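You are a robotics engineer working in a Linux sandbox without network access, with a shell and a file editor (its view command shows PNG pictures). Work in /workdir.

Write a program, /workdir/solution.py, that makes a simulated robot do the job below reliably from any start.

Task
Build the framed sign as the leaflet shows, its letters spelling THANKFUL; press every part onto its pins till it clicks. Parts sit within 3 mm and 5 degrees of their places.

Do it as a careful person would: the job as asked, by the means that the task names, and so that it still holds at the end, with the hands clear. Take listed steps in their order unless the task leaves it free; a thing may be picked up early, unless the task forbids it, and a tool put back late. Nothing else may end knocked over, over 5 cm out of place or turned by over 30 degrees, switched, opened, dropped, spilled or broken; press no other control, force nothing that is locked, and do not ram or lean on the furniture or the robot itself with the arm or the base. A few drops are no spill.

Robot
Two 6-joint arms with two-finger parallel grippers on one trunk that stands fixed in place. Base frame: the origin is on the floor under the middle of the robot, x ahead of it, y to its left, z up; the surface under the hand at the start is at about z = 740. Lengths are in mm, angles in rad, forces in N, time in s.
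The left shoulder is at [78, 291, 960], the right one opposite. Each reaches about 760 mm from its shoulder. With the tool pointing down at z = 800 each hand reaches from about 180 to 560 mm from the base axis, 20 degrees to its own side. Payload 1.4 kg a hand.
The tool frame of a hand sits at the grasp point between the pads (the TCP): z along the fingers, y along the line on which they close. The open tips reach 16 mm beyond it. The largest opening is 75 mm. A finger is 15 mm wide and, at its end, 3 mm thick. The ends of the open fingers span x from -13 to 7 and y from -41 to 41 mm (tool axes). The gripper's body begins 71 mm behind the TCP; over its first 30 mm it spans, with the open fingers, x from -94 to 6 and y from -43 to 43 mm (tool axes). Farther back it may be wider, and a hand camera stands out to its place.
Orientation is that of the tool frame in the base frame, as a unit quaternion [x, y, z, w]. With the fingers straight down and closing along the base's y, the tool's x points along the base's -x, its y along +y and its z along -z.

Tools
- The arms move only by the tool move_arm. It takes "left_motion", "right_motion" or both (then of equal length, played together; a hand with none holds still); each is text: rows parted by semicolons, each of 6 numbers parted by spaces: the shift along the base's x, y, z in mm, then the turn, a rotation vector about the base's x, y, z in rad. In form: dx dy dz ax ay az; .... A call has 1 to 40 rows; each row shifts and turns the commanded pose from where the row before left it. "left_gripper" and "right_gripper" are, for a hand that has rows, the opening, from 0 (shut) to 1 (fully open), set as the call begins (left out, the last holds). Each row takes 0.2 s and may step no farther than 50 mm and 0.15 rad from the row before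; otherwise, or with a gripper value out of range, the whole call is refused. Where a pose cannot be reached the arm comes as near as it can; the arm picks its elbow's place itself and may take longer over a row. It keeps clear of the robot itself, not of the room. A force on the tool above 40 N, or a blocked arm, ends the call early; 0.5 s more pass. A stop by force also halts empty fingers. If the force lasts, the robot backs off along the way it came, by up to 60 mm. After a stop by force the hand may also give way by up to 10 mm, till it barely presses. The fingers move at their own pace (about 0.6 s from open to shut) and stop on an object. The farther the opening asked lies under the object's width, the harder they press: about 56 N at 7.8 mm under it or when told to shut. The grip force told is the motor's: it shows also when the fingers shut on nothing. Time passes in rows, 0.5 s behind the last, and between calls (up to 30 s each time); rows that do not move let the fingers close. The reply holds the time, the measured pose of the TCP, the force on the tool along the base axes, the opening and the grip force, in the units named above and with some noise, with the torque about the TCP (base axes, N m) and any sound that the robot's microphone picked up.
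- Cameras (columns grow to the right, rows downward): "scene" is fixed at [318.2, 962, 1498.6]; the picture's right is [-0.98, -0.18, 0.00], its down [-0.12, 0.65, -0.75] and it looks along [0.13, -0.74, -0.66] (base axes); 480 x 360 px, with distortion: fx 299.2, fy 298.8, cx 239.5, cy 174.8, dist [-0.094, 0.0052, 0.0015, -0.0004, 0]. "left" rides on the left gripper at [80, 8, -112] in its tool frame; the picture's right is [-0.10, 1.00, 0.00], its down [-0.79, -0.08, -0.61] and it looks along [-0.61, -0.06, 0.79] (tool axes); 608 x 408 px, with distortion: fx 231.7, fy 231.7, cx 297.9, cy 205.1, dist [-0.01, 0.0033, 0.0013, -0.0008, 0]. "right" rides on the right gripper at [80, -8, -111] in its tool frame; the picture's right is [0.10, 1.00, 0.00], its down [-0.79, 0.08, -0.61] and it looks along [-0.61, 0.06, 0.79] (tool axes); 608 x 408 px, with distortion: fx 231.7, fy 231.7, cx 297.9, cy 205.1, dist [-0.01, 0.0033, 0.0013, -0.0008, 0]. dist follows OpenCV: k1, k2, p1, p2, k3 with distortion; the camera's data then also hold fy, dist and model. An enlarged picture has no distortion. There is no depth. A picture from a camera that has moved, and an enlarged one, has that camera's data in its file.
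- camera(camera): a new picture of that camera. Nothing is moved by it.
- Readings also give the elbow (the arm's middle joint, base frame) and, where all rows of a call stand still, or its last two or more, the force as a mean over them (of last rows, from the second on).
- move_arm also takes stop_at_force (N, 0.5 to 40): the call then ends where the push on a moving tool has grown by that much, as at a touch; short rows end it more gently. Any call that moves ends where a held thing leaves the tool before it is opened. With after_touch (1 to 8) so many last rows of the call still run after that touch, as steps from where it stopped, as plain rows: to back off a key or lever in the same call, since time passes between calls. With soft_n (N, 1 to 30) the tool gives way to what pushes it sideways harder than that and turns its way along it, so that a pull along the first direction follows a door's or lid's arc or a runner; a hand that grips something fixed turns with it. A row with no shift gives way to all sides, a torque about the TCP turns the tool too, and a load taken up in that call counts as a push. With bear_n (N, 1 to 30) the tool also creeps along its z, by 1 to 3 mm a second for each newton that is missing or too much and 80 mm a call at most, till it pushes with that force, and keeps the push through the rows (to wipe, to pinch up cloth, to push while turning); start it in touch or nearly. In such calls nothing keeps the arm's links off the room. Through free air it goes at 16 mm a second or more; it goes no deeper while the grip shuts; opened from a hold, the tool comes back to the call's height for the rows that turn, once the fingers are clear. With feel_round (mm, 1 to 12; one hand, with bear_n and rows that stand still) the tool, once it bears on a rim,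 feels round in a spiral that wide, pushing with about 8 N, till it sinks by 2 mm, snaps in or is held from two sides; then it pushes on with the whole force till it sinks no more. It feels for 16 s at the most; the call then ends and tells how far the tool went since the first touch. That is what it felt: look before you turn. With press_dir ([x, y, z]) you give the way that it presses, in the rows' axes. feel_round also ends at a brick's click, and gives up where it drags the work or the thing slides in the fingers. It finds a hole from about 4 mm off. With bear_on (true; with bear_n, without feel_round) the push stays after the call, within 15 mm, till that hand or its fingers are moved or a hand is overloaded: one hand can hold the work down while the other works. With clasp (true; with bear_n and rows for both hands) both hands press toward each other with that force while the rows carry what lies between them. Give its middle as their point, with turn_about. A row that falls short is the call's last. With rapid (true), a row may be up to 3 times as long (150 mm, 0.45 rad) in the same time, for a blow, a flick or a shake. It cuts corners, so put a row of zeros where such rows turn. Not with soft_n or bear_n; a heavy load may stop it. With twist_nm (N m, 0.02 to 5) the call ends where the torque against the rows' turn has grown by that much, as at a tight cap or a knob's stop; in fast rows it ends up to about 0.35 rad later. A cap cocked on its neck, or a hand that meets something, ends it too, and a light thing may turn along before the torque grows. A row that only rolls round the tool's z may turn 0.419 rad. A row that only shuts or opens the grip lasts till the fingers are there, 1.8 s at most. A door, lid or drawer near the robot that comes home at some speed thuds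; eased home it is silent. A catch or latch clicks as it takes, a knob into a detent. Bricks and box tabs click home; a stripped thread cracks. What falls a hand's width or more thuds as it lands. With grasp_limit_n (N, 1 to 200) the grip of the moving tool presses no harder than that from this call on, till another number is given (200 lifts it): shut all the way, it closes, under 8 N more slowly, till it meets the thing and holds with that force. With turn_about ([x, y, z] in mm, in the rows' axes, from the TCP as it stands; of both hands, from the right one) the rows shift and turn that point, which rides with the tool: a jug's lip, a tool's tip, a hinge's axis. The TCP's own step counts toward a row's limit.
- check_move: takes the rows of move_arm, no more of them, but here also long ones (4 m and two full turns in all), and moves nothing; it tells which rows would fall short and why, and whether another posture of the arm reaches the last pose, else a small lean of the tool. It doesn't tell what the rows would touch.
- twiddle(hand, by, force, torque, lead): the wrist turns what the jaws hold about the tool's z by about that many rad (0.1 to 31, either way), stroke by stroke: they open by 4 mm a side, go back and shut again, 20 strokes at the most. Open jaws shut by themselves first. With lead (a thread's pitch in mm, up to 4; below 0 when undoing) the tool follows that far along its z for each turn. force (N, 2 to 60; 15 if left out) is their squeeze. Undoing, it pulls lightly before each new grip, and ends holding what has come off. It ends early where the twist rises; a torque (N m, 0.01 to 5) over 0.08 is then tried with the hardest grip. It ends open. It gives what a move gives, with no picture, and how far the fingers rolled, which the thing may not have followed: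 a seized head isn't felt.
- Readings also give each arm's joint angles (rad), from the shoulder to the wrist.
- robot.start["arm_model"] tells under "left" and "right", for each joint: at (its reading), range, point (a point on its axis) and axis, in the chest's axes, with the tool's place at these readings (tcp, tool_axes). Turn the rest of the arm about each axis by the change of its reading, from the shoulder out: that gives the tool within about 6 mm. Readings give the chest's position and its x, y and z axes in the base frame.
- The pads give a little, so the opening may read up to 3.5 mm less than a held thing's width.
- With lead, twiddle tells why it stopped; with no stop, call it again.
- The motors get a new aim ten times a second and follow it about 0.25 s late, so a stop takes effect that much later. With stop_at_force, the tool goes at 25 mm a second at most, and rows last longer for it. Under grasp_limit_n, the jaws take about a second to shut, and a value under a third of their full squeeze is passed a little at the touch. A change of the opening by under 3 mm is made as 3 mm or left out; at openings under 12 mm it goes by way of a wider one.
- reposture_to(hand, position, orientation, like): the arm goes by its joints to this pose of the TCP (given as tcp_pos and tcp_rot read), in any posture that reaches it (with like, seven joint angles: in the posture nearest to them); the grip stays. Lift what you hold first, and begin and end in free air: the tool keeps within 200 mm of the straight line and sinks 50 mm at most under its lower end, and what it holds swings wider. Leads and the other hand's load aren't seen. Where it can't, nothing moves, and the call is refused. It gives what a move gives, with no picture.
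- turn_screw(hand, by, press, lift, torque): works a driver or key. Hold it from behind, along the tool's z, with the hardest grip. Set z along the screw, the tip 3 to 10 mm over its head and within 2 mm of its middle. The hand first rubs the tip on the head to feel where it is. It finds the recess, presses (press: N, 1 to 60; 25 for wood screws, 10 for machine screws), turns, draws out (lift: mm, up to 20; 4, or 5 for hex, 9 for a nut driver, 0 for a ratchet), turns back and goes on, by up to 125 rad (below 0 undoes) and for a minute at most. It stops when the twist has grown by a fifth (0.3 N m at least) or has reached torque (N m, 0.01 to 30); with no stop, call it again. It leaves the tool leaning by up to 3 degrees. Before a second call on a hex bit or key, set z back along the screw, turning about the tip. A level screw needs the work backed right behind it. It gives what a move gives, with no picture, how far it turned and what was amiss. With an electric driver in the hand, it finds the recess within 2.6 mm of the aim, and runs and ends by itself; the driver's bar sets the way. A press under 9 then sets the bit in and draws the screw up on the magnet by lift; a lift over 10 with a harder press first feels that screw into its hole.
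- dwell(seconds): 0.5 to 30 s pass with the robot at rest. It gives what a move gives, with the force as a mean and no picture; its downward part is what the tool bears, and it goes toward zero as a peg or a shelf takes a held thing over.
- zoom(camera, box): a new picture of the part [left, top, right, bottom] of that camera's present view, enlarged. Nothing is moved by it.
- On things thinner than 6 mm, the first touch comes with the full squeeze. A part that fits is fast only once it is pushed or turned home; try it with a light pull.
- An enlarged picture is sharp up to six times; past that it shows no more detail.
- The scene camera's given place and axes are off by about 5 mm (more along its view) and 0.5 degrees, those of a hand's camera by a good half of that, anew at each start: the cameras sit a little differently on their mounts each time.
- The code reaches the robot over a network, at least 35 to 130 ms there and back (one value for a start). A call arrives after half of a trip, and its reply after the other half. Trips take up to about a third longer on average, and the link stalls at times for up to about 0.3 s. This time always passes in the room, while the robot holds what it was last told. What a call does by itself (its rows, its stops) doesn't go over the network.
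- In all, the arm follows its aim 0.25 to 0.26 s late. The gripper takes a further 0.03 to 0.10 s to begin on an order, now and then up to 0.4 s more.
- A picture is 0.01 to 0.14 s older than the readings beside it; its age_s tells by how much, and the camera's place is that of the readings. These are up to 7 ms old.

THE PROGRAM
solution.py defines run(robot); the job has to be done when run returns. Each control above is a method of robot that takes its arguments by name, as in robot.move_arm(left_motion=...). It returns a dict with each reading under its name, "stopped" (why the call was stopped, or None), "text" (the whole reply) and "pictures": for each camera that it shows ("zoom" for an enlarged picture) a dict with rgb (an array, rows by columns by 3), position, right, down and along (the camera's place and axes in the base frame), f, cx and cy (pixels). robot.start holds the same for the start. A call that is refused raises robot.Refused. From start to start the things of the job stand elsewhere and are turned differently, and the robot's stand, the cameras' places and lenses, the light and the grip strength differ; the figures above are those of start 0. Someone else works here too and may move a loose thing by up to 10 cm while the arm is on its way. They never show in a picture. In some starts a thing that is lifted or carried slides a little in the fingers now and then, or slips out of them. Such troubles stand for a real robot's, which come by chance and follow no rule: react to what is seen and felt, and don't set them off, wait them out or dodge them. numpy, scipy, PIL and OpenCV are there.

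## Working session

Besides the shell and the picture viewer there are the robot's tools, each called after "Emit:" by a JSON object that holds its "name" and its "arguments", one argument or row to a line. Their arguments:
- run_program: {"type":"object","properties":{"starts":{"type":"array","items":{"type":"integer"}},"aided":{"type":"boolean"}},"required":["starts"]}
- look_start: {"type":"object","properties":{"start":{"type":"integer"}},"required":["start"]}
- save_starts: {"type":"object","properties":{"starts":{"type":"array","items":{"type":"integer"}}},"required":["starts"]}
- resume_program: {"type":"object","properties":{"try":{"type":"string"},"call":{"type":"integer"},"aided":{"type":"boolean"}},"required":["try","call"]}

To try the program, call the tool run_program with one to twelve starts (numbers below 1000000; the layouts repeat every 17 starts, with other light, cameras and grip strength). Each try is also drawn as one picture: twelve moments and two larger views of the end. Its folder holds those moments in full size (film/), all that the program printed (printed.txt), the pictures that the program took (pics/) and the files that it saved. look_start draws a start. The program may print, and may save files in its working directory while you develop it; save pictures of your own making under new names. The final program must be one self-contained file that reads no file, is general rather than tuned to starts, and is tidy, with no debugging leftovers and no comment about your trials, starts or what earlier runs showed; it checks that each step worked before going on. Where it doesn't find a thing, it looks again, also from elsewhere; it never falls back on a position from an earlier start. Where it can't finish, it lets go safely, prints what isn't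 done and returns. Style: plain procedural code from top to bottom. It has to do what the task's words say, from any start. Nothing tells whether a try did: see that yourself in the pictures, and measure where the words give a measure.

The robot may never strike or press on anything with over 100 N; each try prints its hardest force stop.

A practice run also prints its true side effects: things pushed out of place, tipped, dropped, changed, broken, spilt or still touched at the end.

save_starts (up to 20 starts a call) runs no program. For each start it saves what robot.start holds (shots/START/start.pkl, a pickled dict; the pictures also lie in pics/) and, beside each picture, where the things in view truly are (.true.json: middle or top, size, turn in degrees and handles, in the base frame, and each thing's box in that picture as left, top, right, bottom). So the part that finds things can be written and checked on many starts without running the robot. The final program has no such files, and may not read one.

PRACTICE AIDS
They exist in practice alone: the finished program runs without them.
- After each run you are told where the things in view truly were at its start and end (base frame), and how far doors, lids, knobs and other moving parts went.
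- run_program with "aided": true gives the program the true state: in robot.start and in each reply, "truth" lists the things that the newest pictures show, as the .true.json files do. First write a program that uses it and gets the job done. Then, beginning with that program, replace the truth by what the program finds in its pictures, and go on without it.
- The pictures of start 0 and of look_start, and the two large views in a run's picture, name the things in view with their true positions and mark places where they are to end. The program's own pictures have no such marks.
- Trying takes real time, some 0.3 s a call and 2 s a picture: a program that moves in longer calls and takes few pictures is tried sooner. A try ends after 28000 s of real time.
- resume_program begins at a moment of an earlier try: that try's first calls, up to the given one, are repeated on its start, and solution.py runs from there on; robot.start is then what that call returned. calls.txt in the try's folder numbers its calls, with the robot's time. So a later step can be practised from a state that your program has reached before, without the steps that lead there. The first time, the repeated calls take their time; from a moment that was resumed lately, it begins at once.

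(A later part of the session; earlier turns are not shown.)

Emit:
{"name": "run_program", "arguments": {
  "starts": [1],
  "aided": true
}}

```text
start 1: the program ran to its end; ended at 3 s after 4 calls; force stops 0; side effects: none; picture: runs/002_start1/film.png
truly, at the start (base frame, mm): sign board middle [511.0, 42.0, 751.0], turned -89.0 degrees; two-pin plank middle [546.0, 417.0, 749.0], turned -88.0 degrees; four-pin plank middle [749.0, 490.0, 749.0], turned 77.0 degrees; word plank middle [686.0, 112.0, 753.0], turned -96.0 degrees; long frame rail middle [410.0, 497.0, 753.0], turned -90.0 degrees; long frame rail middle [224.0, 307.0, 753.0], turned 110.0 degrees; short frame rail middle [558.0, -275.0, 753.0], turned 0.0 degrees; short frame rail middle [711.0, -332.0, 753.0], turned 95.0 degrees; t-shaped letter middle [659.0, -400.0, 745.0], turned -89.0 degrees; h-shaped letter middle [680.0, -175.0, 745.0], turned 174.0 degrees; a-shaped letter middle [371.0, -411.0, 745.0], turned 49.0 degrees; n-shaped letter middle [266.0, -142.0, 745.0], turned 64.0 degrees; k-shaped letter middle [418.0, -231.0, 745.0], turned -67.0 degrees; f-shaped letter middle [705.0, -506.0, 745.0], turned 156.0 degrees; u-shaped letter middle [290.0, 102.0, 745.0], turned -73.0 degrees; l-shaped letter middle [321.0, -240.0, 745.0], turned 74.0 degrees
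truly, at the end (base frame, mm): sign board middle [511.0, 42.0, 751.0], turned -89.0 degrees; two-pin plank middle [546.0, 417.0, 749.0], turned -88.0 degrees; four-pin plank middle [749.0, 490.0, 749.0], turned 77.0 degrees; word plank middle [686.0, 112.0, 753.0], turned -96.0 degrees; long frame rail middle [410.0, 497.0, 753.0], turned -90.0 degrees; long frame rail middle [224.0, 307.0, 753.0], turned 110.0 degrees; short frame rail middle [558.0, -275.0, 753.0], turned 0.0 degrees; short frame rail middle [711.0, -332.0, 753.0], turned 95.0 degrees; t-shaped letter middle [659.0, -400.0, 745.0], turned -89.0 degrees; h-shaped letter middle [680.0, -175.0, 745.0], turned 174.0 degrees; a-shaped letter middle [371.0, -411.0, 745.0], turned 49.0 degrees; n-shaped letter middle [266.0, -142.0, 745.0], turned 64.0 degrees; k-shaped letter middle [418.0, -231.0, 745.0], turned -67.0 degrees; f-shaped letter middle [705.0, -506.0, 745.0], turned 156.0 degrees; u-shaped letter middle [290.0, 102.0, 745.0], turned -73.0 degrees; l-shaped letter middle [321.0, -240.0, 745.0], turned 74.0 degrees
, 'tilt': 0, 'foot_top_z': [740.0, 751.0]}, {'name': 'h-shaped letter', 'centre': [680.0, -175.0, 745.0], 'size': [33.0, 44.0, 11.0], 'yaw': 174.0, 'tilt': 0, 'foot_top_z': [740.0, 751.0]}, {'name': 'a-shaped letter', 'centre': [371.0, -411.0, 745.0], 'size': [35.0, 44.0, 11.0], 'yaw': 49.0, 'tilt': 0, 'foot_top_z': [740.0, 751.0]}, {'name': 'n-shaped letter', 'centre': [266.0, -142.0, 745.0], 'size': [33.0, 44.0, 11.0], 'yaw': 64.0, 'tilt': 0, 'foot_top_z': [740.0, 751.0]}, {'name': 'k-shaped letter', 'centre': [418.0, -231.0, 745.0], 'size': [32.0, 44.0, 11.0], 'yaw': -67.0, 'tilt': 0, 'foot_top_z': [740.0, 751.0]}, {'name': 'f-shaped letter', 'centre': [705.0, -506.0, 745.0],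 'size': [33.0, 44.0, 11.0], 'yaw': 156.0, 'tilt': 0, 'foot_top_z': [740.0, 751.0]}, {'name': 'u-shaped letter', 'centre': [290.0, 102.0, 745.0], 'size': [33.0, 44.0, 11.0], 'yaw': -73.0, 'tilt': 0, 'foot_top_z': [740.0, 751.0]}, {'name': 'l-shaped letter', 'centre': [321.0, -240.0, 745.0], 'size': [33.0, 44.0, 11.0], 'yaw': 74.0, 'tilt': 0, 'foot_top_z': [740.0, 751.0]}]
z_scene (358, 480, 3) {'position': array([ 124.2,  979.8, 1489.3]), 'right': array([-0.8407, -0.5415,  0.    ]), 'down': array([-0.3332,  0.5172, -0.7884]), 'along': array([ 0.4269, -0.6628, -0.6152]), 'f': 955.8, 'cx': 321.3, 'cy': 357.8, 'age_s': 0.065}
2.70 times; it has an f, cx and cy of its own
every row is in reach
t: 2.9
left_tcp_pos: [458.6, 87.0, 1026.7]
left_tcp_rot: [-0.001, 0.922, -0.002, 0.387]
left_force: [0.5, -0.4, 0.8]
left_torque: [0.0, 0.01, 0.01]
left_finger_gap: 74.9
left_finger_force: 0.0
left_joint angles: [0.6, 0.216, 0.0, 1.541, 0.682, 1.984, 0.449]
left_elbow: [122.9, 256.9, 1218.2]
right_tcp_pos: [271.9, -444.1, 996.7]
right_tcp_rot: [0.004, 1.0, -0.004, 0.0]
right_force: [-0.1, -0.8, 0.7]
right_torque: [0.01, 0.01, 0.0]
right_finger_gap: 74.9
right_finger_force: 0.0
right_joint angles: [-0.51, 0.08, 0.0, 1.677, 1.381, 1.578, -0.503]
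right_elbow: [96.0, -320.0, 1223.0]
left joints allow a turn about the tool's z of: [2.618, -1.571]
chest position: [0.0, 0.1, 959.9]
chest axes: [[1.0, 0.0, 0.0], [0.0, 1.0, 0.0], [0.0, 0.0, 1.0]]
dict_keys([])
taken
b_left (408, 608, 3) {'position': array([ 323. ,   94.8, 1046.9]), 'right': array([0.07  , 0.9954, 0.0646]), 'down': array([ 0.1138, -0.0724,  0.9909]), 'along': array([ 0.9911, -0.0621, -0.1184]), 'f': 231.7, 'cx': 297.9, 'cy': 205.1, 'fy': 231.7, 'dist': array([-0.01  ,  0.0033,  0.0013, -0.0008,  0.    ]), 'model': 'radial', 'age_s': 0.037}
```

```bash
cd /workdir; ls -R runs/002_start1; cat runs/002_start1/calls.txt; head -c 1500 runs/002_start1/printed.txt
```

```text
runs/002_start1:
b_left.png
calls.txt
film
film.png
pics
printed.txt
solution.py
z_scene.png

runs/002_start1/film:
00_0s.png
01_0s.png
02_0s.png
03_0s.png
04_0s.png
05_0s.png
06_3s.png
07_3s.png
08_3s.png
09_3s.png
10_3s.png
11_3s.png

runs/002_start1/pics:
000_left.json
000_left.png
000_right.json
000_right.png
000_scene.json
000_scene.png
001_zoom.json
001_zoom.png
004_left.json
004_left.png
1 0.2 s zoom
2 0.3 s check_move
3 2.9 s move_arm
4 3.1 s camera
['Refused', 'start']
[{'name': 'sign board', 'centre': [511.0, 42.0, 751.0], 'size': [360.0, 210.0, 22.0], 'yaw': -89.0, 'tilt': 0, 'foot_top_z': [740.0, 761.0]}, {'name': 'two-pin plank', 'centre': [546.0, 417.0, 749.0], 'size': [314.0, 54.0, 18.0], 'yaw': -88.0, 'tilt': 0, 'foot_top_z': [740.0, 757.0]}, {'name': 'four-pin plank', 'centre': [749.0, 490.0, 749.0], 'size': [314.0, 54.0, 18.0], 'yaw': 77.0, 'tilt': 0, 'foot_top_z': [740.0, 757.0]}, {'name': 'word plank', 'centre': [686.0, 112.0, 753.0], 'size': [314.0, 54.0, 26.0], 'yaw': -96.0, 'tilt': 0, 'foot_top_z': [740.0, 765.0]}, {'name': 'long frame rail', 'centre': [410.0, 497.0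, 753.0], 'size': [314.0, 22.0, 26.0], 'yaw': -90.0, 'tilt': 0, 'foot_top_z': [740.0, 766.0]}, {'name': 'long frame rail', 'centre': [224.0, 307.0, 753.0], 'size': [314.0, 22.0, 26.0], 'yaw': 110.0, 'tilt': 0, 'foot_top_z': [740.0, 766.0]}, {'name': 'short frame rail', 'centre': [558.0, -275.0, 753.0], 'size': [22.0, 210.0, 26.0], 'yaw': 0.0, 'tilt': 0, 'foot_top_z': [740.0, 766.0]}, {'name': 'short frame rail', 'centre': [711.0, -332.0, 753.0], 'size': [22.0, 210.0, 26.0], 'yaw': 95.0, 'tilt': 0, 'foot_top_z': [740.0, 766.0]}, {'name': 't-shaped letter', 'centre': [659.0, -400.0, 745.0], 'size': [33.0, 44.0, 11.0], 'yaw': -89.0, 'tilt': 0, 'foot_top_z': [740.0, 751.0]}, {'name': 'h-shaped letter', 'centre': [680.0, -175.0, 745.0], 'size': [33.0, 44.0, 11.0], 'yaw': 174.0, 'tilt': 0, 'foot_top_z': [740.0, 751.0]}, {'name': 'a-shaped letter', 'ce
```

View /workdir/runs/002_start1/b_left.png

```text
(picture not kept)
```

View /workdir/runs/002_start1/z_scene.png

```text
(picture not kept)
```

```bash
cd /workdir; cat > solution.py <<'E'
import numpy as np, cv2, pickle, time
from scipy.spatial.transform import Rotation as Rot
def save(n,p):
    cv2.imwrite(n+'.png',p['rgb'][::-1,::-1,::-1])
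    print(n,p['rgb'].shape,{k:v for k,v in p.items() if k!='rgb'})
def run(robot):
    rows=';'.join(['22 -4 8 0 -0.085 0']*12)
    r=robot.move_arm(left_motion=rows); print(r['text'])
    r=robot.camera(camera='left'); print(r['text']); save('b_left',r['pictures']['left'])
    for i,x in enumerate([110,205,300]):
        for j,y in enumerate([0,70,140]):
            t=time.time()
            r=robot.zoom(camera='left',box=[x,y,x+120,y+80]); save(f'z{i}{j}',r['pictures']['zoom']); print(r['text'],time.time()-t)
E
```

```text
(no output)
```

Emit:
{"name": "run_program", "arguments": {
  "starts": [1]
}}

```text
start 1: the program ran to its end; ended at 4 s after 11 calls; force stops 0; side effects: none; picture: runs/003_start1/film.png
truly, at the start (base frame, mm): sign board middle [511.0, 42.0, 751.0], turned -89.0 degrees; two-pin plank middle [546.0, 417.0, 749.0], turned -88.0 degrees; four-pin plank middle [749.0, 490.0, 749.0], turned 77.0 degrees; word plank middle [686.0, 112.0, 753.0], turned -96.0 degrees; long frame rail middle [410.0, 497.0, 753.0], turned -90.0 degrees; long frame rail middle [224.0, 307.0, 753.0], turned 110.0 degrees; short frame rail middle [558.0, -275.0, 753.0], turned 0.0 degrees; short frame rail middle [711.0, -332.0, 753.0], turned 95.0 degrees; t-shaped letter middle [659.0, -400.0, 745.0], turned -89.0 degrees; h-shaped letter middle [680.0, -175.0, 745.0], turned 174.0 degrees; a-shaped letter middle [371.0, -411.0, 745.0], turned 49.0 degrees; n-shaped letter middle [266.0, -142.0, 745.0], turned 64.0 degrees; k-shaped letter middle [418.0, -231.0, 745.0], turned -67.0 degrees; f-shaped letter middle [705.0, -506.0, 745.0], turned 156.0 degrees; u-shaped letter middle [290.0, 102.0, 745.0], turned -73.0 degrees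; l-shaped letter middle [321.0, -240.0, 745.0], turned 74.0 degrees
truly, at the end (base frame, mm): sign board middle [511.0, 42.0, 751.0], turned -89.0 degrees; two-pin plank middle [546.0, 417.0, 749.0], turned -88.0 degrees; four-pin plank middle [749.0, 490.0, 749.0], turned 77.0 degrees; word plank middle [686.0, 112.0, 753.0], turned -96.0 degrees; long frame rail middle [410.0, 497.0, 753.0], turned -90.0 degrees; long frame rail middle [224.0, 307.0, 753.0], turned 110.0 degrees; short frame rail middle [558.0, -275.0, 753.0], turned 0.0 degrees; short frame rail middle [711.0, -332.0, 753.0], turned 95.0 degrees; t-shaped letter middle [659.0, -400.0, 745.0], turned -89.0 degrees; h-shaped letter middle [680.0, -175.0, 745.0], turned 174.0 degrees; a-shaped letter middle [371.0, -411.0, 745.0], turned 49.0 degrees; n-shaped letter middle [266.0, -142.0, 745.0], turned 64.0 degrees; k-shaped letter middle [418.0, -231.0, 745.0], turned -67.0 degrees; f-shaped letter middle [705.0, -506.0, 745.0], turned 156.0 degrees; u-shaped letter middle [290.0, 102.0, 745.0], turned -73.0 degrees; l-shaped letter middle [321.0, -240.0, 745.0], turned 74.0 degrees
tion': array([ 435.9,   86.9, 1061.3]), 'right': array([0.0539, 0.9951, 0.0825]), 'down': array([-0.1108, -0.0762,  0.9909]), 'along': array([ 0.9924, -0.0626,  0.1062]), 'f': 1163.7, 'cx': 949.2, 'cy': 685.6, 'age_s': 0.019}
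5.02 times; it has an f, cx and cy of its own 0.3834209442138672
z02 (410, 608, 3) {'position': array([ 435.9,   86.9, 1061.3]), 'right': array([0.054 , 0.9951, 0.0824]), 'down': array([-0.111 , -0.0761,  0.9909]), 'along': array([ 0.9924, -0.0627,  0.1063]), 'f': 1166.1, 'cx': 949.4, 'cy': 332.5, 'age_s': 0.049}
5.03 times; it has an f, cx and cy of its own 0.3759644031524658
z10 (410, 608, 3) {'position': array([ 435.9,   86.9, 1061.3]), 'right': array([0.054 , 0.9951, 0.0824]), 'down': array([-0.111 , -0.0761,  0.9909]), 'along': array([ 0.9923, -0.0628,  0.1064]), 'f': 1164.5, 'cx': 469.7, 'cy': 1041.1, 'age_s': 0.023}
5.03 times; it has an f, cx and cy of its own 0.3827402591705322
z11 (410, 608, 3) {'position': array([ 435.9,   86.9, 1061.3]), 'right': array([0.054 , 0.9951, 0.0824]), 'down': array([-0.1111, -0.0761,  0.9909]), 'along': array([ 0.9923, -0.0628,  0.1064]), 'f': 1168.6, 'cx': 470.4, 'cy': 686.8, 'age_s': 0.021}
5.04 times; it has an f, cx and cy of its own 0.3723723888397217
z12 (410, 608, 3) {'position': array([ 435.9,   86.9, 1061.3]), 'right': array([0.054 , 0.9951, 0.0824]), 'down': array([-0.1111, -0.0761,  0.9909]), 'along': array([ 0.9923, -0.0628,  0.1064]), 'f': 1171.8, 'cx': 470.5, 'cy': 332.1, 'age_s': 0.041}
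5.06 times; it has an f, cx and cy of its own 0.3383657932281494
z20 (410, 608, 3) {'position': array([ 435.9,   86.9, 1061.3]), 'right': array([0.054 , 0.9951, 0.0824]), 'down': array([-0.1111, -0.0761,  0.9909]), 'along': array([ 0.9923, -0.0628,  0.1064]), 'f': 1160.4, 'cx': -10.9, 'cy': 1039.1, 'age_s': 0.038}
5.01 times; it has an f, cx and cy of its own 0.36641478538513184
z21 (410, 608, 3) {'position': array([ 435.9,   86.9, 1061.3]), 'right': array([0.054 , 0.9951, 0.0824]), 'down': array([-0.1111, -0.0761,  0.9909]), 'along': array([ 0.9923, -0.0628,  0.1065]), 'f': 1163.7, 'cx': -10.6, 'cy': 685.6, 'age_s': 0.045}
5.02 times; it has an f, cx and cy of its own 0.34411191940307617
z22 (410, 608, 3) {'position': array([ 435.9,   86.9, 1061.3]), 'right': array([0.054 , 0.9951, 0.0824]), 'down': array([-0.1111, -0.0761,  0.9909]), 'along': array([ 0.9923, -0.0628,  0.1065]), 'f': 1167.8, 'cx': -10.6, 'cy': 332.2, 'age_s': 0.033}
5.04 times; it has an f, cx and cy of its own 0.3668045997619629
```

```bash
cd /workdir/runs/003_start1; python3 -c "
import cv2,numpy as np
cv2.imwrite('all.png',np.vstack([np.hstack([cv2.imread(f'z{i}{j}.png') for i in (2,1,0)]) for j in (2,1,0)]))"
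```

```text
(no output)
```

View /workdir/runs/003_start1/all.png

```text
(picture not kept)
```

```bash
cd /workdir; cat > solution.py <<'E'
import numpy as np, cv2, pickle, time
from scipy.spatial.transform import Rotation as Rot
def save(n,p):
    cv2.imwrite(n+'.png',p['rgb'][::-1,::-1,::-1])
def run(robot):
    rows=';'.join(['24 -4 -6 0 -0.085 0']*12)
    r=robot.move_arm(left_motion=rows); print(r['text'])
    r=robot.camera(camera='left'); print(r['text']); save('b_left',r['pictures']['left'])
    for i,x in enumerate([100,200,300]):
        for j,y in enumerate([0,68,136]):
            t=time.time()
            r=robot.zoom(camera='left',box=[x,y,x+100,y+68]); save(f'z{i}{j}',r['pictures']['zoom']);
E
```

```text
(no output)
```

Emit:
{"name": "run_program", "arguments": {
  "starts": [1]
}}

```text
start 1: the program ran to its end; ended at 4 s after 11 calls; force stops 0; side effects: none; picture: runs/004_start1/film.png
truly, at the start (base frame, mm): sign board middle [511.0, 42.0, 751.0], turned -89.0 degrees; two-pin plank middle [546.0, 417.0, 749.0], turned -88.0 degrees; four-pin plank middle [749.0, 490.0, 749.0], turned 77.0 degrees; word plank middle [686.0, 112.0, 753.0], turned -96.0 degrees; long frame rail middle [410.0, 497.0, 753.0], turned -90.0 degrees; long frame rail middle [224.0, 307.0, 753.0], turned 110.0 degrees; short frame rail middle [558.0, -275.0, 753.0], turned 0.0 degrees; short frame rail middle [711.0, -332.0, 753.0], turned 95.0 degrees; t-shaped letter middle [659.0, -400.0, 745.0], turned -89.0 degrees; h-shaped letter middle [680.0, -175.0, 745.0], turned 174.0 degrees; a-shaped letter middle [371.0, -411.0, 745.0], turned 49.0 degrees; n-shaped letter middle [266.0, -142.0, 745.0], turned 64.0 degrees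; k-shaped letter middle [418.0, -231.0, 745.0], turned -67.0 degrees; f-shaped letter middle [705.0, -506.0, 745.0], turned 156.0 degrees; u-shaped letter middle [290.0, 102.0, 745.0], turned -73.0 degrees; l-shaped letter middle [321.0, -240.0, 745.0], turned 74.0 degrees
truly, at the end (base frame, mm): sign board middle [511.0, 42.0, 751.0], turned -89.0 degrees; two-pin plank middle [546.0, 417.0, 749.0], turned -88.0 degrees; four-pin plank middle [749.0, 490.0, 749.0], turned 77.0 degrees; word plank middle [686.0, 112.0, 753.0], turned -96.0 degrees; long frame rail middle [410.0, 497.0, 753.0], turned -90.0 degrees; long frame rail middle [224.0, 307.0, 753.0], turned 110.0 degrees; short frame rail middle [558.0, -275.0, 753.0], turned 0.0 degrees; short frame rail middle [711.0, -332.0, 753.0], turned 95.0 degrees; t-shaped letter middle [659.0, -400.0, 745.0], turned -89.0 degrees; h-shaped letter middle [680.0, -175.0, 745.0], turned 174.0 degrees; a-shaped letter middle [371.0, -411.0, 745.0], turned 49.0 degrees; n-shaped letter middle [266.0, -142.0, 745.0], turned 64.0 degrees; k-shaped letter middle [418.0, -231.0, 745.0], turned -67.0 degrees; f-shaped letter middle [705.0, -506.0, 745.0], turned 156.0 degrees; u-shaped letter middle [290.0, 102.0, 745.0], turned -73.0 degrees; l-shaped letter middle [321.0, -240.0, 745.0], turned 74.0 degrees
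t: 3.1
left_tcp_pos: [596.0, 78.3, 904.4]
left_tcp_rot: [0.003, 0.873, 0.0, 0.487]
left_force: [-2.2, 1.0, 0.6]
left_torque: [0.0, 0.01, 0.02]
left_finger_gap: 74.9
left_finger_force: 0.0
left_joint angles: [0.489, 0.651, 0.0, 1.562, -0.033, 1.981, 0.267]
left_elbow: [218.9, 215.9, 1170.2]
right_tcp_pos: [271.9, -444.1, 996.7]
right_tcp_rot: [0.004, 1.0, -0.004, 0.0]
right_force: [-0.1, -0.8, 0.7]
right_torque: [0.01, 0.01, 0.0]
right_finger_gap: 74.9
right_finger_force: 0.0
right_joint angles: [-0.51, 0.08, 0.0, 1.677, 1.381, 1.578, -0.503]
right_elbow: [96.0, -320.0, 1223.0]
left joints allow a turn about the tool's z of: [2.269, -1.745]
chest position: [0.0, 0.1, 959.9]
chest axes: [[1.0, 0.0, 0.0], [0.0, 1.0, 0.0], [0.0, 0.0, 1.0]]
taken
```

```bash
cd /workdir/runs/004_start1; python3 -c "
import cv2,numpy as np
cv2.imwrite('all.png',np.vstack([np.hstack([cv2.imread(f'z{i}{j}.png') for i in (2,1,0)]) for j in (2,1,0)]))"
```

```text
(no output)
```

View /workdir/runs/004_start1/all.png

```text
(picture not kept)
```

```bash
cd /workdir; mkdir -p dev; cat > dev/k0.py <<'E'
import numpy as np, cv2, pickle, time
from scipy.spatial.transform import Rotation as Rot
np.set_printoptions(precision=3,suppress=True,linewidth=200)
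JI=[0,1,3,4,5,6]
def rv(v): return Rot.from_rotvec(v).as_matrix()
def lg(R): return Rot.from_matrix(R).as_rotvec()
def pose(R,p):
    T=np.eye(4);T[:3,:3]=R;T[:3,3]=p;return T
def inv(T): return pose(T[:3,:3].T,-T[:3,:3].T@T[:3,3])
M={}
def load_model(st):
    for h in ('left','right'):
        m=st['arm_model'][h]
        ax=np.array(m['axis'])[JI]; ax/=np.linalg.norm(ax,axis=1)[:,None]
        pt=np.array(m['point'])[JI]+[0,0,960.]
        R=Rot.from_matrix(np.array(m['tool_axes']).T).as_matrix()
        M[h]=dict(at=np.array(m['at'])[JI],ax=ax,pt=pt,T=pose(R,np.array(m['tcp'])+[0,0,960.]),rng=np.array(m['range'])[JI])
def fk(h,q,full=False):
    m=M[h];T=np.eye(4);A=[];P=[]
    for i in range(6):
        A.append(T[:3,:3]@m['ax'][i]);P.append(T[:3,:3]@m['pt'][i]+T[:3,3])
        R=rv(m['ax'][i]*(q[i]-m['at'][i]));T=T@pose(R,m['pt'][i]-R@m['pt'][i])
    T=T@m['T']
    return (T,np.array(A),np.array(P)) if full else T
def jac(h,q):
    T,A,P=fk(h,q,True)
    return T,np.vstack([np.cross(A,T[:3,3]-P).T,A.T])
def ik(h,T,q0):
    q=np.array(q0,float);w=np.array([1,1,1,200,200,200.])
    for i in range(60):
        C,J=jac(h,q);e=np.r_[T[:3,3]-C[:3,3],lg(T[:3,:3]@C[:3,:3].T)]*w
        if np.abs(e).max()<1e-3:return q
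        J=J*w[:,None];d=np.linalg.solve(J.T@J+25*np.eye(6),J.T@e);d*=min(1,.3/np.abs(d).max())
        q=np.clip(q+d,M[h]['rng'][:,0],M[h]['rng'][:,1]);q[2]=max(q[2],.3)
    return None
def down(p,yaw=0,tilt=0,side=0):
    return pose(rv([0,0,yaw])@rv([side,0,0])@rv([0,-tilt,0])@np.diag([-1.,1,-1]),p)
def rd(r,h): return pose(Rot.from_quat(r[h+'_tcp_rot']).as_matrix(),r[h+'_tcp_pos'])
def qq(r,h): return np.array(r[h+'_joint angles'])[JI]
LOG=[];CMD={};QC={};G={}
def init(robot):
    G['r']=robot;load_model(robot.start);G['last']=robot.start
    for h in M: CMD[h]=rd(robot.start,h);QC[h]=qq(robot.start,h)
    LOG.append(('start',{},robot.start,None))
def call(n,**k):
    r=getattr(G['r'],n)(**k)
    if 'left_tcp_pos' in r:G['last']=r
    LOG.append((n,k,r,{h:(CMD[h].copy(),QC[h].copy()) for h in M}));return r
def rows(Ts):
    return ';'.join(' '.join('%.5f'%v for v in np.r_[b[:3,3]-a[:3,3],lg(b[:3,:3]@a[:3,:3].T)]) for a,b in zip(Ts,Ts[1:]))
def goq(h,q,n=None,**k):
    q0=QC[h];T=fk(h,q)
    n=n or int(max(np.abs(q-q0).max()/.07,np.linalg.norm(T[:3,3]-CMD[h][:3,3])/30,0))+1
    Ts=[CMD[h]]+[fk(h,q0+(q-q0)*(i+1)/n) for i in range(n)]
    CMD[h]=T;QC[h]=q.copy()
    for i in range(0,n,40): r=call('move_arm',**{h+'_motion':rows(Ts[i:i+41])},**k)
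    return r
def go(h,T,n=None,**k):
    q=ik(h,T,QC[h])
    if q is None: q=ik(h,T,M[h]['at'])
    if q is None: print('no ik',T[:3,3]);return None
    return goq(h,q,n,**k)
def proj(p,X):
    d=np.asarray(X,float)-p['position'];z=d@p['along']
    return np.stack([p['cx']+p['f']*(d@p['right'])/z,p['cy']+p['f']*(d@p['down'])/z],-1)
def zoom_at(h,p,X,k):
    u,v=proj(p,X);w,hh=304/k,204/k
    u=np.clip(u,w,607-w);v=np.clip(v,hh,407-hh)
    return call('zoom',camera=h,box=[int(u-w),int(v-hh),int(u+w),int(v+hh)])
def dump():
    pickle.dump(LOG,open('log.pkl','wb'))
E
cat > dev/e1.py <<'E'
def run(robot):
    init(robot);t0=time.time()
    h='left'
    # friction tests per joint
    go(h,down([400,150,850],-0.4))
    q0=QC[h].copy()
    for j in range(6):
        for s in [1]*6+[-1]*10+[1]*4:
            q=QC[h].copy();q[j]+=s*0.004;r=goq(h,q)
        print(j,time.time()-t0)
    r=call('dwell',seconds=3);print(r['text'])
    # views of the board
    for P,yaw,tilt in [([450,60,900],-.5,0),([480,150,850],-.3,0),([430,-30,850],-.8,0),([480,100,860],-1.5,0),([420,60,900],.6,0),([400,60,950],-.4,-.3),([560,60,850],-.5,.4),([480,150,830],0,0.),([460,200,900],-1.2,0.),([300,60,880],-.3,.1),([350,250,880],-.8,.1),([520,100,900],-.3,.2)]:
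        if go(h,down(P,yaw,tilt)) is None: continue
        p=call('camera',camera=h)['pictures'][h]
        zoom_at(h,p,[511,42,750],1.8)
    print(time.time()-t0)
    dump()
E
cat dev/k0.py dev/e1.py > solution.py
```

```text
(no output)
```

Emit:
{"name": "run_program", "arguments": {
  "starts": [1]
}}

```text
start 1: the program ran to its end; ended at 142 s after 149 calls; force stops 0; side effects: none; picture: runs/005_start1/film.png
truly, at the start (base frame, mm): sign board middle [511.0, 42.0, 751.0], turned -89.0 degrees; two-pin plank middle [546.0, 417.0, 749.0], turned -88.0 degrees; four-pin plank middle [749.0, 490.0, 749.0], turned 77.0 degrees; word plank middle [686.0, 112.0, 753.0], turned -96.0 degrees; long frame rail middle [410.0, 497.0, 753.0], turned -90.0 degrees; long frame rail middle [224.0, 307.0, 753.0], turned 110.0 degrees; short frame rail middle [558.0, -275.0, 753.0], turned 0.0 degrees; short frame rail middle [711.0, -332.0, 753.0], turned 95.0 degrees; t-shaped letter middle [659.0, -400.0, 745.0], turned -89.0 degrees; h-shaped letter middle [680.0, -175.0, 745.0], turned 174.0 degrees; a-shaped letter middle [371.0, -411.0, 745.0], turned 49.0 degrees; n-shaped letter middle [266.0, -142.0, 745.0], turned 64.0 degrees; k-shaped letter middle [418.0, -231.0, 745.0], turned -67.0 degrees; f-shaped letter middle [705.0, -506.0, 745.0], turned 156.0 degrees; u-shaped letter middle [290.0, 102.0, 745.0], turned -73.0 degrees; l-shaped letter middle [321.0, -240.0, 745.0], turned 74.0 degrees
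truly, at the end (base frame, mm): sign board middle [511.0, 42.0, 751.0], turned -89.0 degrees; two-pin plank middle [546.0, 417.0, 749.0], turned -88.0 degrees; four-pin plank middle [749.0, 490.0, 749.0], turned 77.0 degrees; word plank middle [686.0, 112.0, 753.0], turned -96.0 degrees; long frame rail middle [410.0, 497.0, 753.0], turned -90.0 degrees; long frame rail middle [224.0, 307.0, 753.0], turned 110.0 degrees; short frame rail middle [558.0, -275.0, 753.0], turned 0.0 degrees; short frame rail middle [711.0, -332.0, 753.0], turned 95.0 degrees; t-shaped letter middle [659.0, -400.0, 745.0], turned -89.0 degrees; h-shaped letter middle [680.0, -175.0, 745.0], turned 174.0 degrees; a-shaped letter middle [371.0, -411.0, 745.0], turned 49.0 degrees; n-shaped letter middle [266.0, -142.0, 745.0], turned 64.0 degrees; k-shaped letter middle [418.0, -231.0, 745.0], turned -67.0 degrees; f-shaped letter middle [705.0, -506.0, 745.0], turned 156.0 degrees; u-shaped letter middle [290.0, 102.0, 745.0], turned -73.0 degrees; l-shaped letter middle [321.0, -240.0, 745.0], turned 74.0 degrees
0 15.08424711227417
1 25.875938892364502
2 36.66771173477173
3 45.1397180557251
4 52.784600019454956
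5 58.81947040557861
t: 104.0
left_tcp_pos: [400.1, 150.8, 850.1]
left_tcp_rot: [0.201, 0.98, -0.001, -0.001]
left_force: [-0.1, 1.0, 0.2]
left_mean force: [-0.05, -0.07, 0.12]
left_torque: [0.02, 0.0, 0.03]
left_finger_gap: 74.9
left_finger_force: 0.0
left_joint angles: [0.412, 0.639, 0.0, 1.503, 1.002, 1.569, 0.007]
left_elbow: [223.0, 229.0, 1172.0]
right_tcp_pos: [271.8, -444.0, 996.7]
right_tcp_rot: [0.004, 1.0, -0.004, 0.0]
right_force: [0.9, 0.0, 0.2]
right_mean force: [-0.07, 0.06, -0.09]
right_torque: [0.02, 0.02, 0.04]
right_finger_gap: 74.9
right_finger_force: 0.1
right_joint angles: [-0.51, 0.079, 0.0, 1.677, 1.381, 1.578, -0.503]
right_elbow: [96.0, -320.0, 1223.0]
chest position: [0.0, 0.1, 959.9]
chest axes: [[1.0, 0.0, 0.0], [0.0, 1.0, 0.0], [0.0, 0.0, 1.0]]
no ik [450.  60. 900.]
no ik [430. -30. 850.]
no ik [400.  60. 950.]
87.34974408149719
```

```bash
cd /workdir; cat > tmp/a1.py <<'E'
import sys; sys.path.insert(0,'dev')
from k0 import *
L=pickle.load(open('runs/005_start1/log.pkl','rb'))
load_model(L[0][2])
for i,(n,k,r,c) in enumerate(L):
    if n!='move_arm':continue
    T,q=c['left']
    R=rd(r,'left')
    qm=ik('left',R,q)
    if i<2 or i>121 or True:
        j=(i-2)//20
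        if 2<=i<122: 
            print('%.0f/%.1f'%((q[j]-L[1][3]['left'][1][j])*1e3,(qq(r,'left')-q)[j]*1e3),end=' ' if (i-2)%20<19 else '\n')
        else: print(i,r['t'],(qq(r,'left')-q)*1e3,(qm-q)*1e3,R[:3,3]-T[:3,3],r['left_force'])
E
python3 tmp/a1.py
```

```text
1 2.3 [ 7.12  -9.332 10.633  2.104  2.177 12.184] [ 6.099 -8.02   9.888  2.474  1.066 11.702] [-3.7 -1.2  1. ] [-2.4, 1.0, 0.2]
4/4.1 8/2.1 12/-1.9 16/-0.9 20/-0.9 24/-1.9 20/1.1 16/1.1 12/0.1 8/0.1 4/1.1 0/0.1 -4/2.1 -8/1.1 -12/3.1 -16/2.1 -12/1.1 -8/-0.9 -4/-1.9 0/-1.9
4/-2.3 8/-4.3 12/-8.3 16/0.7 20/-3.3 24/-7.3 20/-1.3 16/0.7 12/4.7 8/5.7 4/0.7 0/4.7 -4/8.7 -8/7.7 -12/1.7 -16/5.7 -12/1.7 -8/-2.3 -4/-6.3 0/-2.3
4/4.6 8/7.6 12/5.6 16/8.6 20/6.6 24/7.6 20/-0.4 16/-0.4 12/-3.4 8/-4.4 4/-4.4 0/-7.4 -4/-9.4 -8/-7.4 -12/-0.4 -16/3.6 -12/-0.4 -8/9.6 -4/3.6 0/8.6
4/-6.9 8/-0.9 12/-6.9 16/-10.9 20/-5.9 24/-0.9 20/3.1 16/5.1 12/4.1 8/8.1 4/0.1 -0/5.1 -4/-0.9 -8/5.1 -12/3.1 -16/9.1 -12/3.1 -8/-0.9 -4/-4.9 -0/-6.9
4/-1.8 8/-5.8 12/-2.8 16/-6.8 20/-10.8 24/-4.8 20/-0.8 16/0.2 12/4.2 8/8.2 4/3.2 0/7.2 -4/2.2 -8/6.2 -12/3.2 -16/7.2 -12/3.2 -8/-0.8 -4/-4.8 0/-3.8
4/-3.8 8/-0.8 12/-2.8 16/-5.8 20/-5.8 24/-7.8 20/-3.8 16/0.2 12/4.2 8/4.2 4/6.2 -0/9.2 -4/6.2 -8/8.2 -12/12.2 -16/4.2 -12/0.2 -8/-3.8 -4/-4.8 -0/-6.8
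123 106.6 [-2.172 -2.423  8.001 -2.17   0.177 -4.109] [-1.536  0.202  5.943 -1.841  1.224 -4.552] [-0.699  1.4   -1.4  ] [3.6, -1.7, -0.3]
126 110.5 [-1.03  -1.155  0.991 -1.423  0.178 10.033] [-1.403 -1.966  1.81  -1.799 -0.44  11.263] [-0.1  0.4  0.4] [-2.2, 2.3, 0.0]
129 117.3 [ -0.303  11.362 -16.601  11.635  -1.811  -4.239] [ -0.15   12.149 -16.052  10.961  -1.479  -5.364] [ 0.4 -0.3 -1. ] [-2.0, -0.1, -1.0]
132 121.7 [ 3.86  -6.796  7.835  1.829  9.507 15.606] [ 2.807 -3.209  2.454  4.912  9.644 16.809] [-1.6 -0.   0.7] [-4.8, 2.4, -1.0]
135 123.8 [ -0.653  -2.006  13.41  -13.003  -1.821  -3.59 ] [  0.097  -1.661  12.402 -13.869  -3.197  -3.898] [-0.1 -0.4 -2.4] [4.1, -0.9, -1.5]
138 128.0 [ -0.992  -2.25    8.771 -11.105   0.177   7.071] [-0.187 -2.018  6.976 -9.344  0.867  8.831] [ 0.2 -0.1 -1. ] [3.6, -0.8, -0.5]
141 132.8 [ 1.501  0.357 -0.271  4.394 -1.308  0.522] [ 1.98   1.162  0.071  4.525 -0.213  0.772] [-1.399  0.3   -0.3  ] [1.4, -2.1, 0.1]
144 136.7 [ 1.557 -2.865  0.711  5.378  5.788  9.331] [ 1.78  -3.66   2.576  3.955  6.078 10.333] [-1.7  0.5  0.6] [1.3, -0.3, 0.7]
147 141.7 [  2.04  -14.958  25.982 -16.753  -4.243  -0.761] [  1.473 -10.951  20.527 -13.724  -5.262  -0.888] [-0.499 -1.5    0.2  ] [-3.6, 1.4, -0.8]
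```

```bash
cd /workdir; cat > tmp/a1.py <<'E'
import sys; sys.path.insert(0,'dev')
from k0 import *
np.set_printoptions(precision=1,suppress=True,linewidth=200)
L=pickle.load(open('runs/005_start1/log.pkl','rb'))
load_model(L[0][2])
T0,q0=L[1][3]['left']
tp=0
for i,(n,k,r,c) in enumerate(L[:64]):
    if n!='move_arm':continue
    T,q=c['left']
    R=rd(r,'left')
    print(i,round(r['t']-tp,1),T[:3,3]-T0[:3,3],R[:3,3]-T[:3,3],(qq(r,'left')-q0)*1e3,r['left_force']);tp=r['t']
E
python3 tmp/a1.py; cd runs/005_start1/pics; ls | head -40
```

```text
1 2.3 [0. 0. 0.] [-3.7 -1.2  1. ] [ 7.1 -9.3 10.6  2.1  2.2 12.2] [-2.4, 1.0, 0.2]
2 0.8 [-0.6 -1.4  0. ] [-3.  -0.5  0.5] [ 8.1 -7.3  8.6  2.1  2.2 12.2] [-1.9, 1.0, -0.4]
3 0.8 [-1.2 -2.7  0. ] [-2.3 -0.1  0. ] [10.1 -3.3  6.6  2.1  2.2 10.2] [-2.4, 1.1, -0.4]
4 0.8 [-1.8 -4.1  0. ] [-1.7  1.3  0. ] [10.1 -3.3  6.6  2.1  2.2 10.2] [-2.2, 1.0, 1.0]
5 0.8 [-2.4 -5.4  0. ] [-0.8  0.   0. ] [15.1 -0.3  1.6  2.1  2.2  5.2] [-0.6, 0.5, 0.9]
6 0.8 [-3.1 -6.8  0. ] [-0.1  0.5  0.4] [19.1  1.7 -3.4  4.1  2.2  5.2] [-0.2, 1.2, -0.2]
7 0.8 [-3.7 -8.1  0. ] [-0.4  0.8 -0.4] [22.1  1.7 -0.4  4.1  2.2  3.2] [-2.6, 1.2, -0.2]
8 0.8 [-3.1 -6.8  0. ] [-0.3  0.4 -0.1] [21.1  1.7 -1.4  4.1  2.2  3.2] [-1.2, 0.5, 0.5]
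9 0.9 [-2.4 -5.4  0. ] [-0.8 -0.1  0. ] [17.1  1.7 -0.4  4.1  2.2  3.2] [0.3, -0.6, 0.5]
10 0.8 [-1.8 -4.1  0. ] [-0.1 -0.1  0.1] [12.1  1.7 -1.4  4.1  2.2  3.2] [-0.4, -0.2, 1.0]
11 0.8 [-1.2 -2.7  0. ] [-0.4 -0.2  0.3] [ 8.1  1.7 -1.4  4.1  2.2  3.2] [0.6, -1.1, -0.5]
12 0.8 [-0.6 -1.4  0. ] [-0.9 -0.  -0.4] [ 5.1  1.7 -0.4  2.1  2.2  2.2] [0.5, -1.1, -0.6]
13 1.0 [0. 0. 0.] [-0.3 -0.1 -0.1] [ 0.1  1.7 -1.4  2.1  2.2  2.2] [1.6, -2.2, 0.6]
14 0.8 [0.6 1.4 0. ] [-1.1 -0.6 -0.6] [-1.9  1.7 -0.4  2.1  2.2  2.2] [0.0, 0.0, 0.5]
15 0.8 [1.2 2.7 0. ] [ 0.3 -0.6  0.4] [-6.9  3.7 -7.4  5.1  2.2  3.2] [-1.9, 0.1, 0.5]
16 0.8 [1.8 4.1 0. ] [ 0.1 -1.1 -0.3] [-8.9  1.7 -3.4  2.1  2.2  3.2] [1.6, -1.3, 0.6]
17 0.8 [2.4 5.5 0. ] [-0.7 -0.7 -0.5] [-13.9   1.7  -1.4   2.1   2.2   2.2] [-0.9, 0.5, -0.7]
18 0.9 [1.8 4.1 0. ] [-0.1 -0.1 -0.2] [-10.9   3.7  -3.4   4.1   2.2   2.2] [-2.0, 1.0, 0.4]
19 0.8 [1.2 2.7 0. ] [0.4 0.6 0. ] [-8.9  3.7 -3.4  4.1  2.2  2.2] [1.3, -0.2, 0.3]
20 0.8 [0.6 1.4 0. ] [0.5 0.6 0.1] [-5.9  3.7 -3.4  4.1  2.2  2.2] [-1.1, 0.5, 0.0]
21 0.8 [0. 0. 0.] [ 0.2  1.  -0.2] [-1.9  1.7 -1.4  4.1  2.2  2.2] [1.6, 1.2, 0.8]
22 0.8 [-0.4  0.2 -1.4] [-0.4  0.9  0.1] [-1.9  1.7  3.6  0.1  2.2  2.2] [0.1, -0.2, -0.2]
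23 0.9 [-0.8  0.4 -2.8] [-0.2  0.9  1.2] [-1.9  3.7  3.6  0.1  2.2  2.2] [0.5, 0.6, -0.3]
24 0.9 [-1.2  0.5 -4.2] [-0.1  1.4  0.9] [-1.9  3.7  8.6 -4.9  2.2  2.2] [1.2, -0.9, -0.3]
25 0.8 [-1.7  0.7 -5.6] [0.7 1.  0.6] [-1.9 16.7 -5.4  5.1  2.2  2.2] [-1.9, 0.2, 0.2]
26 0.8 [-2.1  0.9 -7. ] [0.6 0.6 1.5] [-1.9 16.7 -1.4  2.1  2.2  2.2] [-0.6, 1.0, 0.2]
27 0.8 [-2.5  1.1 -8.4] [0.8 1.  1.1] [-1.9 16.7  3.6 -2.9  2.2  2.2] [-0.5, -0.8, 0.2]
28 0.9 [-2.1  0.9 -7. ] [0.7 0.7 0.5] [-1.9 18.7 -0.4 -1.9  2.2  2.2] [-2.1, 0.6, -0.5]
29 0.8 [-1.7  0.7 -5.6] [ 0.8  1.1 -0.2] [-3.9 16.7 -1.4  2.1  2.2  2.2] [-0.6, 0.4, -0.3]
30 0.8 [-1.2  0.5 -4.2] [ 0.   1.3 -1.1] [-3.9 16.7 -3.4  5.1  2.2  2.2] [-1.7, 0.3, -0.5]
31 0.8 [-0.8  0.4 -2.8] [ 0.2  1.2 -1.8] [-3.9 13.7 -1.4  2.1  0.2  2.2] [0.6, -0.7, -1.1]
32 0.9 [-0.4  0.2 -1.4] [-0.2  0.6 -0.8] [ 0.1  4.7 -0.4  0.1  0.2  2.2] [-1.3, 1.0, 0.1]
33 0.8 [0. 0. 0.] [ 0.7 -0.1  0.3] [ 0.1  4.7 -8.4  7.1  2.2  0.2] [1.1, -0.4, -0.7]
34 0.8 [ 0.4 -0.2  1.4] [ 0.4  0.3 -0.9] [ -1.9   4.7 -10.4   7.1   0.2   0.2] [-0.3, 1.1, 0.2]
35 0.9 [ 0.8 -0.3  2.8] [-0.5  0.3 -1.3] [-1.9 -0.3 -5.4  5.1 -1.8  2.2] [-0.4, 0.7, -1.4]
36 0.8 [ 1.2 -0.5  4.2] [-0.8  0.  -1. ] [  0.1 -10.3   1.6   0.1   0.2   2.2] [1.6, -1.2, -0.1]
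37 0.8 [ 1.6 -0.7  5.6] [-0.8  0.4 -1.6] [  0.1 -10.3  -1.4   2.1   0.2   2.2] [-0.4, 1.0, -0.4]
38 0.8 [ 1.2 -0.5  4.2] [-0.6  0.4 -0.7] [  0.1 -10.3   1.6   0.1   0.2   2.2] [1.7, -0.2, -0.3]
39 0.8 [ 0.8 -0.3  2.8] [-0.5  0.6 -0. ] [  0.1 -10.3   3.6  -1.9   0.2   0.2] [1.4, -0.7, -0.5]
40 0.8 [ 0.4 -0.2  1.4] [-0.5  0.5  0.7] [ -1.9 -10.3   5.6  -1.9   0.2   2.2] [1.4, 0.1, 0.9]
41 0.8 [0. 0. 0.] [0.  0.2 0.7] [ 0.1 -2.3  1.6  0.1  2.2  2.2] [-0.8, 0.1, 0.1]
42 0.8 [-1.2  0.5 -0.8] [-0.6  0.8 -0.2] [ 0.1 -3.3  8.6 -1.9  0.2  0.2] [-1.2, 0.1, -0.4]
43 0.9 [-2.4  1.  -1.5] [-1.3  0.4 -0.7] [ 0.1 -3.3 15.6 -2.9  0.2  2.2] [-1.2, 0.8, -1.0]
44 0.9 [-3.6  1.6 -2.3] [-0.7  0.8 -0.3] [-1.9 -2.3 17.6 -2.9  0.2  0.2] [-2.8, 0.3, -0.1]
45 0.8 [-4.7  2.1 -3.1] [-1.3  0.6 -0.9] [ 0.1 -3.3 24.6 -4.9  0.2  0.2] [0.1, 0.4, 0.1]
46 0.8 [-5.9  2.6 -3.8] [-0.7  0.2 -0.2] [ 0.1 -3.3 26.6 -2.9  0.2  2.2] [1.2, -0.1, -1.0]
47 0.8 [-7.1  3.1 -4.6] [-0.6 -0.  -0.6] [ 0.1 -3.3 31.6 -6.9  0.2  0.2] [-1.1, 1.2, -0.6]
48 0.8 [-5.9  2.6 -3.8] [0.5 0.1 0.2] [ 0.1 -0.3 19.6  0.1  0.2  0.2] [-1.6, 0.6, 0.0]
49 0.8 [-4.7  2.1 -3.1] [-0.2 -0.2 -0.3] [ 0.1  1.7 15.6  0.1  0.2  2.2] [-2.8, 0.2, -0.6]
50 0.8 [-3.6  1.6 -2.3] [ 0.7 -0.3  0.5] [0.1 1.7 8.6 2.1 0.2 2.2] [-1.8, 0.0, 1.1]
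51 0.8 [-2.4  1.  -1.5] [ 0.6 -0.5  0.2] [1.1 3.7 3.6 4.1 0.2 2.2] [-1.6, 0.7, -0.3]
52 0.8 [-1.2  0.5 -0.8] [0.3 0.4 0.2] [-1.9  1.7 -0.4  4.1  0.2  0.2] [-1.6, 0.9, 0.0]
53 0.8 [0. 0. 0.] [0.8 0.1 0.8] [ 0.1  3.7 -7.4  7.1  0.2  2.2] [0.5, -0.5, 0.1]
54 0.8 [ 1.2 -0.5  0.8] [0.6 0.4 0.3] [ -1.9   4.7 -13.4   9.1   0.2   0.2] [-3.0, 1.7, 0.1]
55 0.9 [ 2.4 -1.   1.6] [-0.4  0.9  0.3] [ -1.9   4.7 -15.4  11.1   0.2   2.2] [-0.9, 0.1, -1.7]
56 0.8 [ 3.5 -1.5  2.4] [-1.1  1.3 -1. ] [ -1.9   3.7 -12.4   5.1  -1.8   2.2] [0.8, 0.2, -0.3]
57 0.8 [ 4.7 -2.1  3.2] [-1.3  0.8 -0.8] [  0.1  -0.3 -12.4   2.1   0.2   2.2] [1.6, -0.3, -0.2]
58 0.8 [ 3.5 -1.5  2.4] [-0.3  0.3 -0.3] [ -1.9   1.7 -12.4   2.1   0.2   2.2] [0.7, -0.6, -1.3]
59 0.8 [ 2.4 -1.   1.6] [-1.7  1.2 -1. ] [-1.9 -2.3  1.6 -1.9  0.2  0.2] [3.0, -0.8, -1.0]
60 0.8 [ 1.2 -0.5  0.8] [-0.8  0.8 -0.5] [-1.9 -2.3 -0.4 -1.9  0.2  2.2] [-1.1, -0.3, -0.7]
61 0.8 [0. 0. 0.] [-1.6  0.7 -0.6] [ 0.1 -3.3  8.6 -1.9  0.2  2.2] [-1.5, 1.4, -0.4]
62 0.8 [-0.9  0.4  0.2] [-0.5  0.3 -0.7] [-1.9 -3.3  6.6 -2.9  0.2  2.2] [0.7, -0.1, 0.6]
63 0.8 [-1.8  0.8  0.4] [-0.2 -0.2  0.1] [ 1.1 -2.3  3.6  7.1  2.2  2.2] [1.6, 0.2, 0.4]
000_left.json
000_left.png
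000_right.json
000_right.png
000_scene.json
000_scene.png
143_left.json
143_left.png
144_zoom.json
144_zoom.png
146_left.json
146_left.png
147_zoom.json
147_zoom.png
150_left.json
150_left.png
151_zoom.json
151_zoom.png
153_left.json
153_left.png
154_zoom.json
154_zoom.png
157_left.json
157_left.png
158_zoom.json
158_zoom.png
160_left.json
160_left.png
161_zoom.json
161_zoom.png
164_left.json
164_left.png
165_zoom.json
165_zoom.png
167_left.json
167_left.png
168_zoom.json
168_zoom.png
171_left.json
171_left.png
```

```bash
cd /workdir/runs/005_start1/pics; python3 -c "
import cv2,numpy as np
n=['143_left','144_zoom','146_left','147_zoom','150_left','151_zoom','153_left','154_zoom','164_left']
ims=[cv2.resize(cv2.imread(x+'.png'),(608,408)) for x in n]
cv2.imwrite('../all.png',np.vstack([np.hstack(ims[i:i+3]) for i in (0,3,6)]))"
```

```text
(no output)
```

View /workdir/runs/005_start1/all.png

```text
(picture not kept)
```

```bash
cd /workdir; cat > tmp/a2.py <<'E'
import pickle,cv2,numpy as np
for s in range(17):
  d=pickle.load(open(f'shots/{s}/start.pkl','rb'));p=d['pictures']['scene'];im=p['rgb'].astype(float)
  out=[]
  for nm,m in (('heart',(im[...,0]>1.9*im[...,1])&(im[...,0]>60)),('sprig',(im[...,1]>1.08*im[...,0])&(im[...,1]>1.08*im[...,2]))):
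    n,l,st,c=cv2.connectedComponentsWithStats(cv2.dilate(m.astype(np.uint8),np.ones((3,3))))
    for i in range(1,n):
        if 20<st[i,4]<600:
            K=np.array([[p['f'],0,p['cx']],[0,p['fy'],p['cy']],[0,0,1]])
            x,y=cv2.undistortPoints(c[i][None,None],K,p['dist'])[0,0]
            r=p['along']+x*p['right']+y*p['down'];P=p['position']+r*(748-p['position'][2])/r[2]
            if 150<P[0]<850 and abs(P[1])<760: out.append('%s %d,%d'%(nm,P[0],P[1]))
  print(s,out)
E
python3 tmp/a2.py
```

```text
0 ['sprig 246,-383', 'sprig 758,348']
1 ['sprig 361,292']
2 ['heart 709,-106', 'sprig 386,-233', 'sprig 152,119', 'sprig 424,320']
3 ['sprig 425,-505', 'sprig 459,324']
4 ['heart 657,-484', 'sprig 395,-575', 'sprig 479,-181', 'sprig 327,30', 'sprig 157,222']
5 ['heart 630,-420', 'sprig 433,-489', 'sprig 302,61']
6 ['heart 343,-456', 'sprig 298,-693', 'sprig 304,105', 'sprig 533,748']
7 ['heart 615,-438', 'sprig 272,-548']
8 ['heart 739,-343', 'sprig 317,304', 'sprig 504,-251', 'sprig 454,-279', 'sprig 432,-528']
9 ['heart 388,-442', 'sprig 467,-583', 'sprig 383,246']
10 ['heart 486,-725', 'sprig 326,-428', 'sprig 385,126', 'sprig 410,754', 'sprig 340,750']
11 ['heart 435,-163', 'sprig 504,-423', 'sprig 355,217']
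12 ['heart 278,-348', 'sprig 404,-478']
13 ['heart 588,-378', 'sprig 383,-407', 'sprig 519,507']
14 ['heart 542,-485', 'sprig 321,-447', 'sprig 341,231']
15 ['heart 532,-591', 'sprig 314,-561', 'sprig 385,251']
16 ['heart 546,-469', 'sprig 446,-544']
```

```bash
cd /workdir; cat >> dev/k0.py <<'E'
def view_pose(h,X,dist,az,el):
    """hand pose with the camera at dist from X, seen along azimuth az, elevation el; X 18 deg above the optical axis"""
    best=None
    for tilt in (0,.15,.3,.45,.6,-.15):
        T=down([0,0,0],az,tilt)
        cam=np.array(X)-dist*np.array([np.cos(az)*np.cos(el),np.sin(az)*np.cos(el),-np.sin(el)])
        T[:3,3]=cam-T[:3,:3]@[80,0,-112]
        off=np.pi/2-el-(.66+tilt)
        if T[2,3]<815 or off>-.1 or off<-.62: continue
        q=ik(h,T,M[h]['at'])
        if q is not None: return T
E
cat > dev/e2.py <<'E'
def run(robot):
    init(robot);t0=time.time()
    TT={t['name']+str(i):t for i,t in enumerate(robot.start['truth'])}
    TT['heart']=dict(centre=[657,-484,745],size=[30,30,11],yaw=0)
    TT['sprigR']=dict(centre=[395,-575,745],size=[80,30,11],yaw=0)
    TT['sprigL']=dict(centre=[327,175,745],size=[80,30,11],yaw=0)
    for nm,t in TT.items():
        X=np.array(t['centre']);h='left' if X[1]>-60 else 'right'
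        big=max(t['size'])>100
        a0=np.arctan2(X[1]-(300 if h=='left' else -300),X[0]-60)
        for da in (-1.1,0,1.1):
            T=None
            for dist in ((260,290,320,360) if big else (200,220,250,290)):
                for el in (1.15,1.0,.85,.7):
                    if T is None:T=view_pose(h,X,dist,a0+da,el)
            if T is None: print(nm,da,'none');continue
            go(h,T);call('dwell',seconds=.5)
            p=call('camera',camera=h)['pictures'][h];LOG[-1][1]['obj']=nm
            if not big: zoom_at(h,p,X,4 if 'sprig' in nm else 5.5)
            else:
                a=np.radians(t['yaw']+(90 if t['size'][1]>t['size'][0] else 0));d=np.array([np.cos(a),np.sin(a),0])*max(t['size'])*.36;e=np.array([-np.sin(a),np.cos(a),0])*55
                for Y in ([X-d-e,X-d+e,X+d+e,X+d-e] if 'board' in nm else [X-d,X,X+d]): zoom_at(h,p,Y,3.5)
        print(nm,time.time()-t0)
    for h in M: goq(h,M[h]['at'])
    dump()
E
cat dev/k0.py dev/e2.py > solution.py
```

```text
(no output)
```

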